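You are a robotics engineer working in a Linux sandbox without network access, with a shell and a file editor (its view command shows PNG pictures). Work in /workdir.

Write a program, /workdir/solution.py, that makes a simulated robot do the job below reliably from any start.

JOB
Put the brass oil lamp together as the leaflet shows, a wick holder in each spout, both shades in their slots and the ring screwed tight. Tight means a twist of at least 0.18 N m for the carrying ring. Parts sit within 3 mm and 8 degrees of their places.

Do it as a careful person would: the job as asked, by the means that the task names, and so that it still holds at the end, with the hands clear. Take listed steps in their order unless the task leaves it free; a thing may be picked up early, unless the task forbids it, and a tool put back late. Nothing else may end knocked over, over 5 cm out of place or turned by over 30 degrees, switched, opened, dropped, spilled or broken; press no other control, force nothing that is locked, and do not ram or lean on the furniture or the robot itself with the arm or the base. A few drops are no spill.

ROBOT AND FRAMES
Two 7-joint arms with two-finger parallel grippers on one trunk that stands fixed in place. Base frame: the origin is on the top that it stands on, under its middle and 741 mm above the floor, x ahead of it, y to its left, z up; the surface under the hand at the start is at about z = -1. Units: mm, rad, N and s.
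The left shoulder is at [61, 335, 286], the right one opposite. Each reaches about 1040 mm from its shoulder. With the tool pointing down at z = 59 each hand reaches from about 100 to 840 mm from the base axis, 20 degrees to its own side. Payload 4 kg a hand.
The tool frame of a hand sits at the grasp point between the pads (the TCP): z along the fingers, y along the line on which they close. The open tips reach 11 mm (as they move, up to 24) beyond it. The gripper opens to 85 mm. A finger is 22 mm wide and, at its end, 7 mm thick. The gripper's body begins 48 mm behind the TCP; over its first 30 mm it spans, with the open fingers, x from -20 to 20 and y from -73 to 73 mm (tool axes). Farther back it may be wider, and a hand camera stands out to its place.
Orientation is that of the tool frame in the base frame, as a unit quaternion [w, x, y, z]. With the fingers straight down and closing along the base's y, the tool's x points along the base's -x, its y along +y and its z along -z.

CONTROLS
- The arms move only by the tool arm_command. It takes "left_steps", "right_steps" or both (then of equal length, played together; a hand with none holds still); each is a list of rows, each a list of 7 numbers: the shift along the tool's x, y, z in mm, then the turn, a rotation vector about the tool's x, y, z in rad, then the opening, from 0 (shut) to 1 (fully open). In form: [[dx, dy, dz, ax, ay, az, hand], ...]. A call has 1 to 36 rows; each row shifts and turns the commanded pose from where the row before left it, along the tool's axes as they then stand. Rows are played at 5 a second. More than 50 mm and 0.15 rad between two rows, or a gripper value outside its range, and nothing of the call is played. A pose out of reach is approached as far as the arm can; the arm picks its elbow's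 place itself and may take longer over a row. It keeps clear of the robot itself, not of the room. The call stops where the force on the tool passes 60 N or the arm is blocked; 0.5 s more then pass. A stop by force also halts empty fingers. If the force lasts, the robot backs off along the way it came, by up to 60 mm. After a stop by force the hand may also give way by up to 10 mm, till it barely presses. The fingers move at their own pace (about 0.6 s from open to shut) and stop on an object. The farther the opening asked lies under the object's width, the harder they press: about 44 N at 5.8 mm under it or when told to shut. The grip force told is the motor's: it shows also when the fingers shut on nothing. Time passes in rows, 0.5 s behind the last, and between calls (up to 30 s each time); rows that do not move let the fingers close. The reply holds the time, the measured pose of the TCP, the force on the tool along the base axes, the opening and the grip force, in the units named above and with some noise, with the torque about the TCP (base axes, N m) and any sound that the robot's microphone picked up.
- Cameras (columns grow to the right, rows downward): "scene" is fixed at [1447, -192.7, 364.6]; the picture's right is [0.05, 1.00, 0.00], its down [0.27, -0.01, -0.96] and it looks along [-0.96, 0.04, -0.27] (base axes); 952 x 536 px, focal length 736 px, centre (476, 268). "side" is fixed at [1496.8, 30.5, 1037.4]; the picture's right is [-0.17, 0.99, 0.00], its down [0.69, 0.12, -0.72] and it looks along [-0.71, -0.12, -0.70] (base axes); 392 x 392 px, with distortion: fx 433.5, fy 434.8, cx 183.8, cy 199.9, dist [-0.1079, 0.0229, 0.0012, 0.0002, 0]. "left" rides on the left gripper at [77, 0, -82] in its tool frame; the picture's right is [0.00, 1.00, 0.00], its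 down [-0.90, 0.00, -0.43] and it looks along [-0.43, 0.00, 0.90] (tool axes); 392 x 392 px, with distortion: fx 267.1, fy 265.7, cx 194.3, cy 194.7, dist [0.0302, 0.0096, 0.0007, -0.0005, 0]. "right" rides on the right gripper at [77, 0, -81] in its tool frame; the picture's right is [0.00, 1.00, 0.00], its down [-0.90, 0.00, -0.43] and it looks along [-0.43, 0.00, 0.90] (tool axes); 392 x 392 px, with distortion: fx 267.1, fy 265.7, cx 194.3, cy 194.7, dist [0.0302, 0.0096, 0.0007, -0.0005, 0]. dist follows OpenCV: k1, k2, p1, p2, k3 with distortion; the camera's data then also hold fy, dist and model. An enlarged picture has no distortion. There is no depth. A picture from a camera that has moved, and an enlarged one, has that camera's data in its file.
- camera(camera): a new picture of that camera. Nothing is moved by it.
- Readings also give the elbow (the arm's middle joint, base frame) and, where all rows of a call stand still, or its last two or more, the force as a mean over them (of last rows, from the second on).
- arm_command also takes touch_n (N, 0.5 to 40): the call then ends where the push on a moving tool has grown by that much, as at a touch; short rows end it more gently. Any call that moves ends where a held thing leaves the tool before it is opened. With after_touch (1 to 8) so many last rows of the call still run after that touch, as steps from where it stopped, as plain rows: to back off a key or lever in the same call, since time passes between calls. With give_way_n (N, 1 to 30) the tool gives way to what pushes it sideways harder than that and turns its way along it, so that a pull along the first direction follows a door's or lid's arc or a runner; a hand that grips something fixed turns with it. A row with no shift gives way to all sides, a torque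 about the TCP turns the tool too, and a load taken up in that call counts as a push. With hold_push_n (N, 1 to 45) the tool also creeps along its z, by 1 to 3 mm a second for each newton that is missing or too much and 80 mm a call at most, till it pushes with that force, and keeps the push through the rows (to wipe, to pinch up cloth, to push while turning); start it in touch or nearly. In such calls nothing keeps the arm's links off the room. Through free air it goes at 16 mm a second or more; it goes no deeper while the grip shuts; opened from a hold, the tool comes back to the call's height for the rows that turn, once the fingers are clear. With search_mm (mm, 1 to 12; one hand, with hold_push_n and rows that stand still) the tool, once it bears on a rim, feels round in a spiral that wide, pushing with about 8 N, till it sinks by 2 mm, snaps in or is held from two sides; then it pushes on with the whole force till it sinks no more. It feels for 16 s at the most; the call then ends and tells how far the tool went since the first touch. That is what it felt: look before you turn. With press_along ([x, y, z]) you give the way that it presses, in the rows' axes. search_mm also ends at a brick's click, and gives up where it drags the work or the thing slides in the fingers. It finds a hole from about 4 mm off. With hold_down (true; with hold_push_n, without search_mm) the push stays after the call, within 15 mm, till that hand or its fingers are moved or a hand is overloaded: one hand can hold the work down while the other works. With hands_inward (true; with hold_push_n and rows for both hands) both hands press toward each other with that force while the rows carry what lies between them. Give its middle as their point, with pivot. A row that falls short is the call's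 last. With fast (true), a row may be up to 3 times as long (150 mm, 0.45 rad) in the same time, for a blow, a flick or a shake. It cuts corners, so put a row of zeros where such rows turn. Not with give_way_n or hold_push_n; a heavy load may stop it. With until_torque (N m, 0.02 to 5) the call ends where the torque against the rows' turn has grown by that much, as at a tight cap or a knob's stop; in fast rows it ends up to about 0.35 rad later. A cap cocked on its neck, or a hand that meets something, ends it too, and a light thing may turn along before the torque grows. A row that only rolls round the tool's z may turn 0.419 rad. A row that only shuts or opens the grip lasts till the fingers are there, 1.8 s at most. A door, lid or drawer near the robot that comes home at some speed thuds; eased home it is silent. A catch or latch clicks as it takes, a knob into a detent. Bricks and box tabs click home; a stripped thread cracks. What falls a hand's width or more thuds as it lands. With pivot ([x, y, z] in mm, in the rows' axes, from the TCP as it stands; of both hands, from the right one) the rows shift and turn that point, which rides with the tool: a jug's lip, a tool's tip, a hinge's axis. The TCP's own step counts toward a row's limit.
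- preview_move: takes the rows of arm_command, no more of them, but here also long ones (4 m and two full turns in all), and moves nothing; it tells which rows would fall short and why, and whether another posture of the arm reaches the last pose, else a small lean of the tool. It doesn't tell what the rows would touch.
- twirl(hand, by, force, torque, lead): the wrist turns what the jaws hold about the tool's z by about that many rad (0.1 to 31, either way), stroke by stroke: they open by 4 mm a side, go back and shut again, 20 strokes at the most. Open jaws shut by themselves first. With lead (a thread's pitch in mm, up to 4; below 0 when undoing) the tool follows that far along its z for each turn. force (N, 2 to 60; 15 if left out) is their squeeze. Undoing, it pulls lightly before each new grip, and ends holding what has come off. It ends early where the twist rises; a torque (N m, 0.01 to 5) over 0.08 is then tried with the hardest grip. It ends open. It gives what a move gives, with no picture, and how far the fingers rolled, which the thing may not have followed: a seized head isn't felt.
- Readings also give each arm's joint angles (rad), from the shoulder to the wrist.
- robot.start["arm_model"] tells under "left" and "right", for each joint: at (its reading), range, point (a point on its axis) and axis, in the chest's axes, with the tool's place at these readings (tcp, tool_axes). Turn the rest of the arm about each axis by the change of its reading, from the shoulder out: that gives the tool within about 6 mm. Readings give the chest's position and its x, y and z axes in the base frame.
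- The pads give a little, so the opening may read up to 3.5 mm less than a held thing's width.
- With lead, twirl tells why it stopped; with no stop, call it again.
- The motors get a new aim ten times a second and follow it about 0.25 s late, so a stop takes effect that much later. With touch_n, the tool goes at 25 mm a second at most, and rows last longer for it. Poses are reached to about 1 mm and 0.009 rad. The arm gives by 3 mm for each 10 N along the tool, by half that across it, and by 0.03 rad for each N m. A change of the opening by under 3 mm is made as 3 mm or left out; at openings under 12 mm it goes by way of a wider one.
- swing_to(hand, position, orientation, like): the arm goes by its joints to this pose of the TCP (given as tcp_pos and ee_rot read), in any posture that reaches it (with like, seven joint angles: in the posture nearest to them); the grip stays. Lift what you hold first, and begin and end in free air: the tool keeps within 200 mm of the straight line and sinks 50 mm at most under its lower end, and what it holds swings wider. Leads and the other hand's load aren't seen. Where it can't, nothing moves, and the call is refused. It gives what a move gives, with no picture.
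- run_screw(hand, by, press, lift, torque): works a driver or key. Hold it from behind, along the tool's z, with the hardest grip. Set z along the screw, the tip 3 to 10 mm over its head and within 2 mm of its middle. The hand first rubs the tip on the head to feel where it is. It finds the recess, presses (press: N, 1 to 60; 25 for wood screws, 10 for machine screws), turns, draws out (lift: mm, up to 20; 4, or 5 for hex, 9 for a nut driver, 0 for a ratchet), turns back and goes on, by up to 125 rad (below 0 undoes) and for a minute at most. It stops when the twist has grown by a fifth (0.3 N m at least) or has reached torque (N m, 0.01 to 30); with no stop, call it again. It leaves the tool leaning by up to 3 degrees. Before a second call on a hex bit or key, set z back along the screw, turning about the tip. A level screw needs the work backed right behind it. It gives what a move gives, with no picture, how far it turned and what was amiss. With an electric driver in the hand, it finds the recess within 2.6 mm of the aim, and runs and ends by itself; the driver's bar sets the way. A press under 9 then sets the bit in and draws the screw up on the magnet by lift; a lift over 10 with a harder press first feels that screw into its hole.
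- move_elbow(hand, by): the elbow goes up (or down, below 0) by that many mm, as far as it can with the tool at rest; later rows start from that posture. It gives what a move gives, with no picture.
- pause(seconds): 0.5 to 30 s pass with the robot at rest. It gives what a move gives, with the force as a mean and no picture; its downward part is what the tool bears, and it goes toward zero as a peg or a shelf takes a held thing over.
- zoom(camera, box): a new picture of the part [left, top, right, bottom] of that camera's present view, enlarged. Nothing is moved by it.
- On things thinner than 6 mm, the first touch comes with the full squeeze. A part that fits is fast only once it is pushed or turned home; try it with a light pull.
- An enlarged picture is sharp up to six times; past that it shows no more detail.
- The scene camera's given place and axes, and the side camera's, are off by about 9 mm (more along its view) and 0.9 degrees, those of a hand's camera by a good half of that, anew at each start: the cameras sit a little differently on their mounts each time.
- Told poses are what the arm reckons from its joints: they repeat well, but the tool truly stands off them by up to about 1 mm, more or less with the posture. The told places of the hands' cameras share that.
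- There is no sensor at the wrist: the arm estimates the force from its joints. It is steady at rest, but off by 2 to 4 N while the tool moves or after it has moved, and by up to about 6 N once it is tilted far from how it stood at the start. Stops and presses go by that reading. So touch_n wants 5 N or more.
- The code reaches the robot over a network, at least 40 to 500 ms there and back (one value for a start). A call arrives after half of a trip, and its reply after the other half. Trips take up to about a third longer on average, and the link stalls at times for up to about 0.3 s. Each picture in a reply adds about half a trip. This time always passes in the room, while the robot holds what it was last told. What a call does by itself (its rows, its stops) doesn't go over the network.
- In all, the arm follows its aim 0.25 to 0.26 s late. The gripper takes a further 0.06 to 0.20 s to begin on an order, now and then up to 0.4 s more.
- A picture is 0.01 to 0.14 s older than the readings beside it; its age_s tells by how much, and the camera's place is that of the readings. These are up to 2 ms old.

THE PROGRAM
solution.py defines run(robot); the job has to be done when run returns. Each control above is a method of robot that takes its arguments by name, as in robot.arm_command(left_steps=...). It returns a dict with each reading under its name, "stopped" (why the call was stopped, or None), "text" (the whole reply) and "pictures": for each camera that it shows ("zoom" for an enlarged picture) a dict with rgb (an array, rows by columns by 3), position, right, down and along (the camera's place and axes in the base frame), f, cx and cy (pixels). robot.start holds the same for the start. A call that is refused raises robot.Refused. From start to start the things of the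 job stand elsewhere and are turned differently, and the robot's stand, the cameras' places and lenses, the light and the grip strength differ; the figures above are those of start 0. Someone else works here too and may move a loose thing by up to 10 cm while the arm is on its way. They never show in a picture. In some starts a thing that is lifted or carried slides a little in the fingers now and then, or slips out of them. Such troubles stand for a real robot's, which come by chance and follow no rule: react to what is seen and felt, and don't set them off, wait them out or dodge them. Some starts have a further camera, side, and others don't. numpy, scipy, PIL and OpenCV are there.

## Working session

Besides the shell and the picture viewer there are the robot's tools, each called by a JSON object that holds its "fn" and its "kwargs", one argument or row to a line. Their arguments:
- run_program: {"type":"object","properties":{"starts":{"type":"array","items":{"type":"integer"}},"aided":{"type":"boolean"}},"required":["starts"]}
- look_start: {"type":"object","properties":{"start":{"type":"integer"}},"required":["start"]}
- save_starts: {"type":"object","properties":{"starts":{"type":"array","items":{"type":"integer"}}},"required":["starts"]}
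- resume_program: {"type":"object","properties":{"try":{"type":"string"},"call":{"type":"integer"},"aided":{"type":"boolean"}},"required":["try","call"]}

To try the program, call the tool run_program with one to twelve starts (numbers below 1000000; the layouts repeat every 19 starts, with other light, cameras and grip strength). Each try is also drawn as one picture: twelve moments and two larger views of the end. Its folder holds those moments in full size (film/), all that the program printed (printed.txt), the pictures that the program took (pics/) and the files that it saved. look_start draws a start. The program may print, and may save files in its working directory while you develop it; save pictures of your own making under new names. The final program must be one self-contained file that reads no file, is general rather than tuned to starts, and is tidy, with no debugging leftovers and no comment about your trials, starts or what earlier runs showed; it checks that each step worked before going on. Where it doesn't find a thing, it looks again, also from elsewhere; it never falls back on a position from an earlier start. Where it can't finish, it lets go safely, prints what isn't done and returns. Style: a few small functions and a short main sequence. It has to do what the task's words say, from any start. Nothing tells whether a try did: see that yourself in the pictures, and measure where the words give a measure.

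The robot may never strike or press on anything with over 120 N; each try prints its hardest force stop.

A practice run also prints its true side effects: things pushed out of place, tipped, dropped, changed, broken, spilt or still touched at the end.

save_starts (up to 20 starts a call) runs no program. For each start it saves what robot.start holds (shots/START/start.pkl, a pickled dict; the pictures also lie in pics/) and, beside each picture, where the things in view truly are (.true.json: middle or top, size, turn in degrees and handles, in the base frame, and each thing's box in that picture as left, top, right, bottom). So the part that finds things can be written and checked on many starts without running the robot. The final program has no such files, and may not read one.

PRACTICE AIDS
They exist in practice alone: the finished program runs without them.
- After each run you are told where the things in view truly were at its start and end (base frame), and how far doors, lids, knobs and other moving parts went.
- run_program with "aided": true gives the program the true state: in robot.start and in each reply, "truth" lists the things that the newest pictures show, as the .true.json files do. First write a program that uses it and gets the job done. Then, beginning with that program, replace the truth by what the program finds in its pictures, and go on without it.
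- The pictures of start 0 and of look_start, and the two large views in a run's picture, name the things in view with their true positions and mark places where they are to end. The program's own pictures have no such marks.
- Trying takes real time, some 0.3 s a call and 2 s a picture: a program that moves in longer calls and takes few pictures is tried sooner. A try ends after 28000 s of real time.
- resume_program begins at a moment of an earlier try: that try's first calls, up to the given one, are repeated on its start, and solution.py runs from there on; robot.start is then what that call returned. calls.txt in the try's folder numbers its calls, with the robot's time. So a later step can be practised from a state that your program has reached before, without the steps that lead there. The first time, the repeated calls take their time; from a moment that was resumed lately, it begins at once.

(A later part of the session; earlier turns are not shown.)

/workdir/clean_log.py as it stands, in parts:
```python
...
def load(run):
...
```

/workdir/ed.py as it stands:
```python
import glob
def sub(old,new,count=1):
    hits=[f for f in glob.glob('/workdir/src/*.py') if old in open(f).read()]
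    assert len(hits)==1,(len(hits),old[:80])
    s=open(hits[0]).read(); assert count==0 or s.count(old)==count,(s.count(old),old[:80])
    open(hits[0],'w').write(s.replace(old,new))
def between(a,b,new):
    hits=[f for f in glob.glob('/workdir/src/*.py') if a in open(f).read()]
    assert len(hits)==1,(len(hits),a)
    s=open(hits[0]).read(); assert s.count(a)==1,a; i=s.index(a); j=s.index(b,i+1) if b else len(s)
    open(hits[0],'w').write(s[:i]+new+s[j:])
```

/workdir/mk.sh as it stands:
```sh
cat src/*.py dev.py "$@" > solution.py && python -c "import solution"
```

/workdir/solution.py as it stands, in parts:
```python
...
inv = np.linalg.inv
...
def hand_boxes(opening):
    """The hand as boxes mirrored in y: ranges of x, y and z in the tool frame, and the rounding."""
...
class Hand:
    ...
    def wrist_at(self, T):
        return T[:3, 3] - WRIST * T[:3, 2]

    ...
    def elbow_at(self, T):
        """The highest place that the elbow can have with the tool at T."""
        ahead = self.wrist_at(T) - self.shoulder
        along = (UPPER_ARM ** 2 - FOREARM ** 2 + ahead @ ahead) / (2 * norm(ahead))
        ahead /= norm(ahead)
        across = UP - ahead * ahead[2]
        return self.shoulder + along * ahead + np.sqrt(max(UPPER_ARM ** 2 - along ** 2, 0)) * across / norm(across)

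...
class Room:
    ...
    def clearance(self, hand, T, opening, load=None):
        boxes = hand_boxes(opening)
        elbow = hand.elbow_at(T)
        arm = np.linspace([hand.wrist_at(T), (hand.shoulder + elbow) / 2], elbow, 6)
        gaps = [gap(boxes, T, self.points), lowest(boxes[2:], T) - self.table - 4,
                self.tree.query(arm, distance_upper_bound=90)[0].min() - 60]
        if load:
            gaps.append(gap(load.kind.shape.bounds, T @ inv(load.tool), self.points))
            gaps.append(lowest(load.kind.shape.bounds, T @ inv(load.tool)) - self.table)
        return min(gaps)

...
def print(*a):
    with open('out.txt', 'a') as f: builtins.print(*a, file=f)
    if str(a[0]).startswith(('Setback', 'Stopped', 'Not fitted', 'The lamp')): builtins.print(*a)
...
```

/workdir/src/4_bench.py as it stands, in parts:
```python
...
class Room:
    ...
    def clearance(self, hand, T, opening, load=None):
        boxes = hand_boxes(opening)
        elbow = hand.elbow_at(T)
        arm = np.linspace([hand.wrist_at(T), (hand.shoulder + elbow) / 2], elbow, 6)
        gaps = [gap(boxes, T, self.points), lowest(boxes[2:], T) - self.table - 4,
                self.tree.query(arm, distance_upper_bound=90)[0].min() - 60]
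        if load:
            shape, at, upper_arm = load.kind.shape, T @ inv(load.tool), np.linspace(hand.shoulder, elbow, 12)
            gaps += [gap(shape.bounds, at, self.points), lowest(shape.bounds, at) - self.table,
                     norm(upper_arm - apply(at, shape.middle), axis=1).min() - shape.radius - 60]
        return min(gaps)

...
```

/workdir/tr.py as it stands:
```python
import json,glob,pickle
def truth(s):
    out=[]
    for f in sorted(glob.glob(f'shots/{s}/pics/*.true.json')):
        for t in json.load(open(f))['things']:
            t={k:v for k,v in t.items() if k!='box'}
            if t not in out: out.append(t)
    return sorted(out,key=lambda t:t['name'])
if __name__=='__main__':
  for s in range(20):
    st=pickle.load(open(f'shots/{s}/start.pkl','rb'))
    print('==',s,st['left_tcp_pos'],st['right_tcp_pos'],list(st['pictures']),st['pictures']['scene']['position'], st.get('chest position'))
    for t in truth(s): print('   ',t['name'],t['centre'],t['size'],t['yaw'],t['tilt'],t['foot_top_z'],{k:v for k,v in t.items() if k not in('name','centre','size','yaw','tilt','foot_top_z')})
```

```bash
cd /workdir && grep -c "leant on" runs/019_start29/out.txt runs/020_start2/out.txt; grep -B6 -m1 "leant on" runs/019_start29/out.txt | sed 's/  */ /g; s/ Mz [-0-9.]*//' | cut -c1-150; python - <<'E'
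import json,glob
for s in range(19):
    fs=glob.glob(f'/workdir/shots/{s}/pics/*scene*.true.json') or glob.glob(f'/workdir/shots/{s}/*scene*.true.json')
    if not fs: continue
    d=json.load(open(fs[0])); d=d if isinstance(d,list) else d.get('things',d)
    for t in d:
        if 'leaflet' in t['name']: print(s,t['centre'],t['yaw'],t.get('size') if s==10 else '',end=' | ')
E
diff <(sed -n '/def clearance/,/return min/p' runs/019_start29/solution.py) <(sed -n '/def clearance/,/return min/p' versions/v24.py)
```

```text
runs/019_start29/out.txt:3
runs/020_start2/out.txt:4
#378 t502.0 follow r [ 503.8 -469.3 335.1] [ 2.29 -7.34 -179.92] w 27.6 F [-1.1, 2.2, 0.7] q [-0.5 0.3 -0.2 1.4 0. 1.3 0.3]
#380 t504.1 follow r [ 627.9 -376.9 326.2] [ 34.36 -14.97 -179.82] w 27.6 F [-1.5, 1.6, 1.6] q [-0.4 0.5 -0.3 1.2 -0. 1.3 0.7]
#382 t506.1 follow r [ 711.1 -315.7 170.8] [ 55.95 -20.03 179.92] w 27.6 F [-1.4, 0.7, 2.0] q [-0.3 0.8 -0.4 1.1 0. 1. 1. ]
#384 t508.0 follow r [ 792.1 -254.7 92.2] [ 77.38 -24.92 179.88] w 27.6 F [-1.9, 2.6, 3.2] q [-0.2 1.3 -0.5 0.5 0.1 1.3 1.4]
 plan shade arm aside 29 right take [77.36 25. ] leave [60. 25.] w 16 [-6.34 -0. 27.17]
#387 t509.7 take r [ 794.2 -241.6 66. ] [ 77.34 -24.92 179.72] w 27.6 F [-2.3, 2.3, 4.1] q [-0.2 1.3 -0.5 0.5 0.1 1.3 1.4]
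#389 t512.5 take r [ 797.3 -228.3 24. ] [ 77.45 -25.41 179.92] w 27.6 F [-2.0, 2.0, 2.8] q [-0.1 1.4 -0.5 0.5 0.1 1.2 1.4] the right upper arm leant o
0 [563.0, -509.0, 132.0] 147.0  | 2 [644.0, -453.0, 128.0] 141.0  | 4 [358.0, -496.0, 128.0] 145.0  | 5 [203.0, -593.0, 132.0] 125.0  | 6 [458.0, -507.0, 128.0] 149.0  | 7 [415.0, -500.0, 124.0] 141.0  | 8 [349.0, -548.0, 124.0] 142.0  | 9 [422.0, -533.0, 123.0] 131.0  | 10 [398.0, -426.0, 128.0] 155.0 [420.0, 193.0, 265.0] | 11 [523.0, -511.0, 131.0] 140.0  | 12 [299.0, -520.0, 123.0] 133.0  | 14 [229.0, -583.0, 131.0] 129.0  | 15 [405.0, -464.0, 131.0] 153.0  | 16 [295.0, -572.0, 123.0] 139.0  | 17 [424.0, -469.0, 127.0] 146.0  | 18 [331.0, -597.0, 130.0] 139.0  | 39,44d38
< def look_down(bench, hand):
<     rise(bench, hand)
<     hand.set_opening(FULL_OPENING)
<     bench.look_around(hand)
< 
< 
80c74
<     """Measures the table's height by a light touch on a free spot."""
---
>     """Measures the table's height by a light touch on a free spot; a large correction is checked on another one."""
83c77
<         above = shifted(attitude(0, 0), spot + (bench.table + tip_depth(0) + 10) * UP)
---
>         above = shifted(attitude(0, 0), spot + (bench.table + tip_depth(0) + 14) * UP)
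88c82
<             hand.go(shifted(above, -20 * UP), stride=1, touch_n=7)
---
>             hand.go(shifted(above, -28 * UP), stride=1, touch_n=7)
90,94c84,88
<             hand.move(shifted(above, 60 * UP))
<             if abs(error) < 7:
<                 bench.table += error
<                 bench.loose = [part.set_on(bench.table) for part in bench.loose]
<                 bench.move_lamp(pose(error * UP))
---
>             bench.table += error
>             bench.loose = [part.set_on(bench.table) for part in bench.loose]
>             bench.move_lamp(pose(error * UP))
>             hand.move(shifted(above, 56 * UP))
>             if abs(error) < 4:
108a103,113
> def look_down(bench, hand):
>     """Looks at the table around the hand; from more than one side if a part is not to be seen."""
>     place = hand.at[:3, 3]
>     rise(bench, hand)
>     hand.set_opening(FULL_OPENING)
>     for _ in itertools.chain([None], itertools.islice(viewpoints(bench, hand, place), 3)):
>         bench.look_around(hand)
>         if bench.knows_all():
>             break
> 
> 
123c128
<         bench.loose.append(Part(kind, found.settled(bench.table).pose, examined=True))
---
>         bench.loose.append(replace(found.plain().settled(bench.table), examined=True))
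164c169
<     taking, leaving = approach(plan.start @ hold.tool), approach(plan.goal @ hold.tool)
---
>     taking, leaving = approach(plan.grasp), approach(plan.goal @ hold.tool)
177c182
<     for _ in range(min(len(options), 20)):
---
>     for _ in range(min(len(options), 30)):
185a191
>             bench.failed_grasps.append(plan.grasp)
189,190c195
<         options.sort(key=lambda other: other.hand is hand and angle_between(other.start, plan.start) < 20
<                      and abs(angles_of(other.hold.tool)[1] - angles_of(plan.hold.tool)[1]) < 15)
---
>         options.sort(key=lambda other: other.hand is hand and angle_between(other.grasp, plan.grasp) < 14)
201d205
<     bench.failed_grasps.append(plan.start @ hold.tool)
209c213
<     if match < 0.55 or angle_between(nearest_twin(part, plan.start), plan.start) > 15:
---
>     if match < (0.35 if part.kind is SHADE else 0.55) or angle_between(nearest_twin(part, plan.start), plan.start) > 15:
212c216
<     hover, lifted, grasp = approach(plan.start @ hold.tool)
---
>     hover, lifted, grasp = approach(plan.grasp)
215a220
>             bench.loose.append(part)
232,233c237
<     hand.set_opening(hand.load.width + JAW_PLAY)
<     hand.load = None
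---
>     hand.release(JAW_PLAY)
242c246,257
< def look_in_hand(hand):
---
> def track_shade(hand):
>     """Measures how far a shade has slid between the pads; seen edge on, it shows only a step at each corner."""
>     picture, shade = hand.picture(held_part(hand).middle, 50), inv(hand.load.tool)
>     shade[1, 3] = 0
>     slides = np.mgrid[-4:4:0.25, 0:1, -25:25:0.25].reshape(3, -1).T
>     corners = apply(hand.at @ shade, LEAF_CORNERS * [np.sign(shade[0, 0]), 1, 1] + slides[:, None])
>     steps = norm(np.gradient(cv2.GaussianBlur(picture.tones, (0, 0), 2), axis=0), axis=2)
>     scores = np.sqrt(sample(steps, picture.project(corners))).sum(1)
>     hand.load.tool = inv(shade @ pose(slides[np.argmax(scores - 0.05 * slides[:, 0] ** 2 - 0.015 * abs(slides[:, 2]))]))
> 
> 
> def look_in_hand(bench, hand):
245a261,263
>     if hand.load.is_on_shade_faces():
>         track_shade(hand)
>         return
247a266
>     picture.screens += [other.solid for other in bench.lamp]
249,251c268,272
<     slid = best_of(Fit(*part.solid, [picture], (4, 1, 4, 2, 6, 2), axes) for _ in range(5))
<     fit = slid if slid.quality > steady.quality + (0.15 if part.kind is SHADE else 0.06) else steady
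<     hand.load.tool = inv(nearest_twin(Part(part.kind, fit.pose), part.pose)) @ hand.at
---
>     slid = best_of(Fit(part.kind.shape, shifted(part.pose, -sag * UP), [picture], (4, 1, 4, 2, 6, 2), axes)
>                    for sag in (0, 0, 0, 0, 7, 14, 21))
>     fit = slid if slid.quality > steady.quality + 0.06 else steady
>     if fit.quality > 0.55:
>         hand.load.tool = inv(nearest_twin(Part(part.kind, fit.pose), part.pose)) @ hand.at
255c276
<     """A tool pose near the seat from which the camera sees past the held part to where it has to go in."""
---
>     """A tool pose near the seat from which the camera sees the held part and, past it, where it has to go in."""
261c282
<     for back, side, up in itertools.product(range(0, 70, 12), (0, -15, 15, -30, 30), (0, 20, 40)):
---
>     for back, side, up in itertools.product(range(0, 70, 12), (0, -15, 15, -30, 30), (0, 10, 25, 40)):
263,265c284,287
<         screens = [(hold.kind.shape, T @ inv(hold.tool)), (grip, T)]
<         hidden = np.any([shape.hides(at, mouth, (T @ hand.mount)[:3, 3]) for shape, at in screens], axis=0)
<         rated.append((300 * hidden.mean() + norm([back, side, up]) + hand.strain(T), T))
---
>         part, eye = Part(hold.kind, T @ inv(hold.tool)), (T @ hand.mount)[:3, 3]
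>         hidden = np.any([shape.hides(at, mouth, eye) for shape, at in (part.solid, (grip, T))], axis=0)
>         poor_sight = 300 * hidden.mean() + 5 * room.obstruction(eye, part)
>         rated.append((poor_sight + norm([back, side]) + abs(up - 10) + hand.strain(T), T))
284,287c306,310
<     mouth, ahead = apply(found, seat.place + seat.depth * UP), found[:2, 0]
<     if seat.carrier is FOOT and bench.fitted and angle_between(found, carrier.pose) < 8:
<         ahead = ahead + carrier.pose[:2, 0]  # the bar is too small for one look to tell its turn well
<     found = turned("z", np.degrees(np.arctan2(ahead[1], ahead[0])))
---
>     mouth, yaw = apply(found, seat.place + seat.depth * UP), yaw_of(found)
>     if seat.carrier is FOOT:  # the bar is too small for one look to tell its turn well
>         bench.bar_yaws.append(yaw)
>         yaw += np.median([off for off in wrapped(np.array(bench.bar_yaws[-5:]) - yaw) if abs(off) < 8])
>     found = turned("z", yaw)
298c321
<     look_in_hand(hand)
---
>     look_in_hand(bench, hand)
315c338
<     for _ in range(4):
---
>     for _ in range(5):
316a340,341
>         if hand.load.is_on_shade_faces():
>             track_shade(hand)
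319c344
<             break
---
>             return is_holding(hand)
323c348
<     return is_holding(hand) and held_part(hand).pose[2, 3] < bottom + seat.leeway
---
>     return False
344c369
<     look_in_hand(hand)
---
>     look_in_hand(bench, hand)
355,356c380
<     hand.set_opening(hand.load.width + 4)
<     hand.load = None
---
>     hand.release(4)
373c397
<         let_go(hand)
---
>         hand.release(JAW_PLAY)
424c448
<     by_faces, grasp = hand.load.width == SHADE.grips[0].width, hand.at
---
>     by_faces, grasp = hand.load.is_on_shade_faces(), hand.at
439c463
<         if not part.examined and (part.kind is SHADE or part.kind is WICK and not part.is_upright()):
---
>         if not part.examined and (part.kind is SHADE or part.kind is not RING and not part.is_upright()):
442c466
<              for limit in (30, np.inf) for options in choices(bench, hands, seat))
---
>              for limit, lists in zip((30, np.inf), itertools.tee(choices(bench, hands, seat))) for options in lists)
492c516
<         if not bench.foot or any(map(bench.missing, KINDS)):
---
>         if not bench.knows_all():
502c526
<     while bench.open_seats and attempts[bench.open_seats[0]] < 14:
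---
>     while bench.open_seats and attempts[bench.open_seats[0]] < 20:
523,604d546
< 
< 
< import pickle, time, builtins, traceback
< import warnings; warnings.simplefilter("ignore")
< np.set_printoptions(precision=2, suppress=True, linewidth=200)
< LOG, T0 = [], time.time()
< def print(*a):
<     with open('out.txt', 'a') as f: builtins.print(*a, file=f)
<     if str(a[0]).startswith(('Setback', 'Stopped', 'Not fitted', 'The lamp')): builtins.print(*a)
< def show(T): return f"{T[:3,3]} {Rotation.from_matrix(T[:3,:3]).as_euler('ZYX',degrees=True)}"
< _picture = Hand.picture
< def picture(self, *a, **k):
<     p = _picture(self, *a, **k); p.n = len(LOG)
<     LOG.append(dict(png=cv2.imencode('.png', p.rgb.astype(np.uint8))[1], f=p.f, cx=p.centre[0]+.5, cy=p.centre[1]+.5, eye=p.eye, at=self.at, side=self.side,
<                     w=float(self.reading('grip_width')), q=self.reading('joint angles'), tag=traceback.extract_stack()[-2].name, t=self.reply['t'], fits=[], truth=self.robot.truth))
<     return p
< Hand.picture = picture
< class Spy:
<     def __init__(s, robot): s.robot, s.start, s.Refused, s.n, s.truth = robot, robot.start, robot.Refused, 0, None
<     def __getattr__(s, name):
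<         def call(**k):
<             s.n += 1
<             try: r = getattr(s.robot, name)(**k)
<             except s.Refused as e: print(f'#{s.n}', name, 'REFUSED', str(e)[:200]); raise
<             if name == 'zoom': s.truth = r.get('truth')
<             elif name == 'preview_move':
<                 if 'every row is in reach' not in r['text']: print(f'#{s.n} preview', len(list(k.values())[0]), r['text'][:230].replace('\n', ' '))
<             else:
<                 h = k.get('hand') or ('left' if 'left_steps' in k else 'right')
<                 ex = [l[:260] for l in r['text'].split('\n') if not l.startswith(('t:', 'left_', 'right_', 'chest', 'hardest', 'stops so')) and 'joints allow' not in l]
<                 T = pose(r[h+'_tcp_pos'], Rotation.from_quat(np.roll(r[h+'_ee_rot'], -1)).as_matrix())
<                 who = [f.name for f in traceback.extract_stack()[:-1] if f.name not in ('play', 'go', 'move')][-1]
<                 print(f'#{s.n} t{r["t"]}', who, h[0], show(T), 'w', r[h+'_grip_width'], 'F', r[h+'_ft_force'], 'Mz', r[h+'_moment'][2], 'q', np.round(r[h+'_joint angles'], 1), *ex)
<             return r
<         return call
< _run = run
< def run(robot):
<     try: _run(Spy(robot))
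<     except Exception: print(traceback.format_exc()); builtins.print(traceback.format_exc()[-150:])
<     finally:
<         pickle.dump(LOG, open('log.pkl', 'wb')); print('real', round(time.time()-T0), 'cpu', round(time.process_time()))
< _Fit = Fit.__init__
< def _fit(self, shape, guess, pictures, *a, **k):
<     _Fit(self, shape, guess, pictures, *a, **k)
<     name = next((n for n, v in globals().items() if v is shape or isinstance(v, Kind) and v.shape is shape), None)
<     if hasattr(pictures[0], 'n'): LOG[pictures[0].n]['fits'].append((name, self.pose, self.quality, guess))
< Fit.__init__ = _fit
< def safe(f, *a):
<     try: return f and f(*a)
<     except Exception as e: print('   hook error', repr(e))
< def hook(name, before=None, after=None):
<     f = globals()[name]
<     def g(*a, **k):
<         s = safe(before, *a)
<         try: r = f(*a, **k)
<         except Setback as e: print('   !!', name, e); raise
<         safe(after, r, s, *a)
<         return r
<     globals()[name] = g
< def nearest_truth(hand, part):
<     mid = apply(part.pose, part.kind.shape.bounds[0, 4:6].mean() * UP)
<     ts = [t for t in hand.robot.truth or [] if part.kind.name in t['name']]
<     if not ts: return ''
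<     t = min(ts, key=lambda t: norm(mid - t['centre']))
<     return f"err {mid - t['centre']} true yaw {t['yaw']} tilt {t['tilt']}"
< def quals(): return f"pic {len(LOG)-1} q {np.array([f[2] for f in LOG[-1]['fits']][-14:])}"
< hook('survey', after=lambda r, s, b, h, *a: print('   table', round(b.table, 1), 'foot', b.foot and show(b.foot.pose), 'puzzles', np.round(b.puzzles).tolist(), 'missing', [k.name for k in KINDS if b.missing(k)], [(p.kind.name[:5], *p.middle[:2].round().astype(int).tolist(), round(lean_of(p.pose))) for p in b.loose]))
< hook('advance', before=lambda b, h, seat: print('==', seat.kind.name, show(b.spare(seat.kind)[0].pose), 'cpu', round(time.process_time()), 'call', h[0].robot.n))
< hook('examine', after=lambda r, s, b, h, k, p: print('   examined', k.name, p, b.loose[-1].examined and show(b.loose[-1].pose), nearest_truth(h[0], b.loose[-1]), 'pic', len(LOG) - 1))
< hook('locate', after=lambda r, s, k, sc, *a: print('   located', len(sc), round(r[0], 2), show(r[1].pose)))
< hook('pose_in_seat', after=lambda r, s, b, h, seat: print('   sits', seat.kind.name, r is not None, show(inv(b.fitted[seat].pose) @ max(LOG[-1]['fits'], key=lambda f: f[2])[1]), nearest_truth(h, b.fitted[seat]), quals()))
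< hook('feel_table', before=lambda b, h: b.table, after=lambda r, s, b, h: print('   felt table', round(s, 1), '->', round(b.table, 1)))
< hook('release_twist', after=lambda r, s, h: print('   twist', round(r, 2)))
< hook('screw_tight', after=lambda r, s, h: print('   tight', r))
< hook('set_out', before=lambda b, h, o: print('   plans', len(o)), after=lambda r, s, *a: r and print('   plan', r.part.kind.name, 'fit' if r.seat else 'aside', round(r.cost), r.hand.side, 'take', angles_of(r.start @ r.hold.tool), 'leave', angles_of(r.goal @ r.hold.tool), 'w', r.hold.width, inv(r.hold.tool)[:3, 3]))
< hook('take', after=lambda r, s, b, plan: print('   took', show(plan.start), nearest_truth(plan.hand, Part(plan.part.kind, plan.start)), quals()))
< def _inhand(r, s, hand):
<     m = hand.load.kind.shape.middle; A, B = inv(s), inv(hand.load.tool)
<     print('   in hand moved', apply(B, m) - apply(A, m), Rotation.from_matrix(B[:3, :3] @ A[:3, :3].T).as_rotvec(degrees=True), nearest_truth(hand, held_part(hand)), quals())
< hook('look_in_hand', before=lambda hand: hand.load.tool, after=_inhand)
< hook('look_at_seat', before=lambda b, h, seat: b.goal(seat), after=lambda r, s, b, h, seat: print('   seat', show(b.goal(seat)), 'moved', (b.goal(seat) - s)[:2, 3], round(angle_between(s, b.goal(seat)), 1), nearest_truth(h, b.carrier(seat)), quals()))
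< hook('slide_home', after=lambda r, s, hand, seat, goal, sp: print('   home', r, (held_part(hand).pose - goal)[:3, 3]))
```

```bash
cd /workdir && python - <<'E'
import sys; sys.path.insert(0,'/workdir')
from ed import *
sub('''        boxes = hand_boxes(opening)
        elbow = hand.elbow_at(T)
        arm = np.linspace([hand.wrist_at(T), (hand.shoulder + elbow) / 2], elbow, 6)
''','''        boxes, upper_arm = hand_boxes(opening), np.linspace(hand.shoulder, hand.elbow_at(T), 11)
        arm = np.vstack([upper_arm[4:], np.linspace(upper_arm[-1], hand.wrist_at(T), 6)])
''')
sub('''            shape, at, upper_arm = load.kind.shape, T @ inv(load.tool), np.linspace(hand.shoulder, elbow, 12)
''','''            shape, at = load.kind.shape, T @ inv(load.tool)
''')
E
awk 'length>120' src/*.py; sh mk.sh && (timeout 560 python mock.py 1017 | tail -3 & timeout 560 python mock.py 1008 | tail -3; wait); cat src/*.py > solution.py; cp solution.py versions/v25.py; python -c "import solution"
```

```text
The lamp is put together.
Not fitted: wick holder, font cover, shade arm, spool, collar, carrying ring, shade, shade.
```

```bash
cd /workdir && for s in 1017 1008; do echo $s; grep "^Setback\|^Not fitted\|^The lamp\|^   table" /tmp/mock$s/out.txt | sed 's/  */ /g; s/puzzles.*missing/missing/' | cut -c1-130 | head -3; done; grep -n "true.json" -B2 -A8 mock.py | cut -c1-200 | head -24
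```

```text
1017
 table -1.3 foot [403.16 -78.74 -1.32] [101.54 0. -0. ] missing [] [('font', 668, -149, 0), ('font ', 577, -11, 0), ('shade', 201,
The lamp is put together.
1008
 table -4.3 foot [ 170.96 -131.36 -4.34] [54.39 0. 0.01] missing ['wick holder', 'carrying ring'] [('wick ', 79, -53, 0), ('wick '
 table -4.3 foot [ 170.96 -131.36 -4.34] [54.39 0. 0.01] missing ['wick holder'] [('wick ', 79, -53, 0), ('wick ', 165, -2, 0), ('
 table -4.3 foot [ 170.96 -131.36 -4.34] [54.39 0. 0.01] missing ['wick holder'] [('wick ', 79, -53, 0), ('wick ', 165, -2, 0), ('
```

```bash
cd /workdir && python - <<'E'
import json,glob
w=set()
for f in glob.glob('/workdir/shots/1008/**/*.true.json',recursive=True):
    d=json.load(open(f)); d=d if isinstance(d,list) else d.get('things',d)
    w|={tuple(t['centre']) for t in d if 'wick holder' in t['name']}
print(w)
E
cmp solution.py versions/v25.py && echo same
```

```text
{(191.0, 261.0, 12.0), (78.0, -53.0, 12.0), (165.0, -2.0, 12.0)}
same
```

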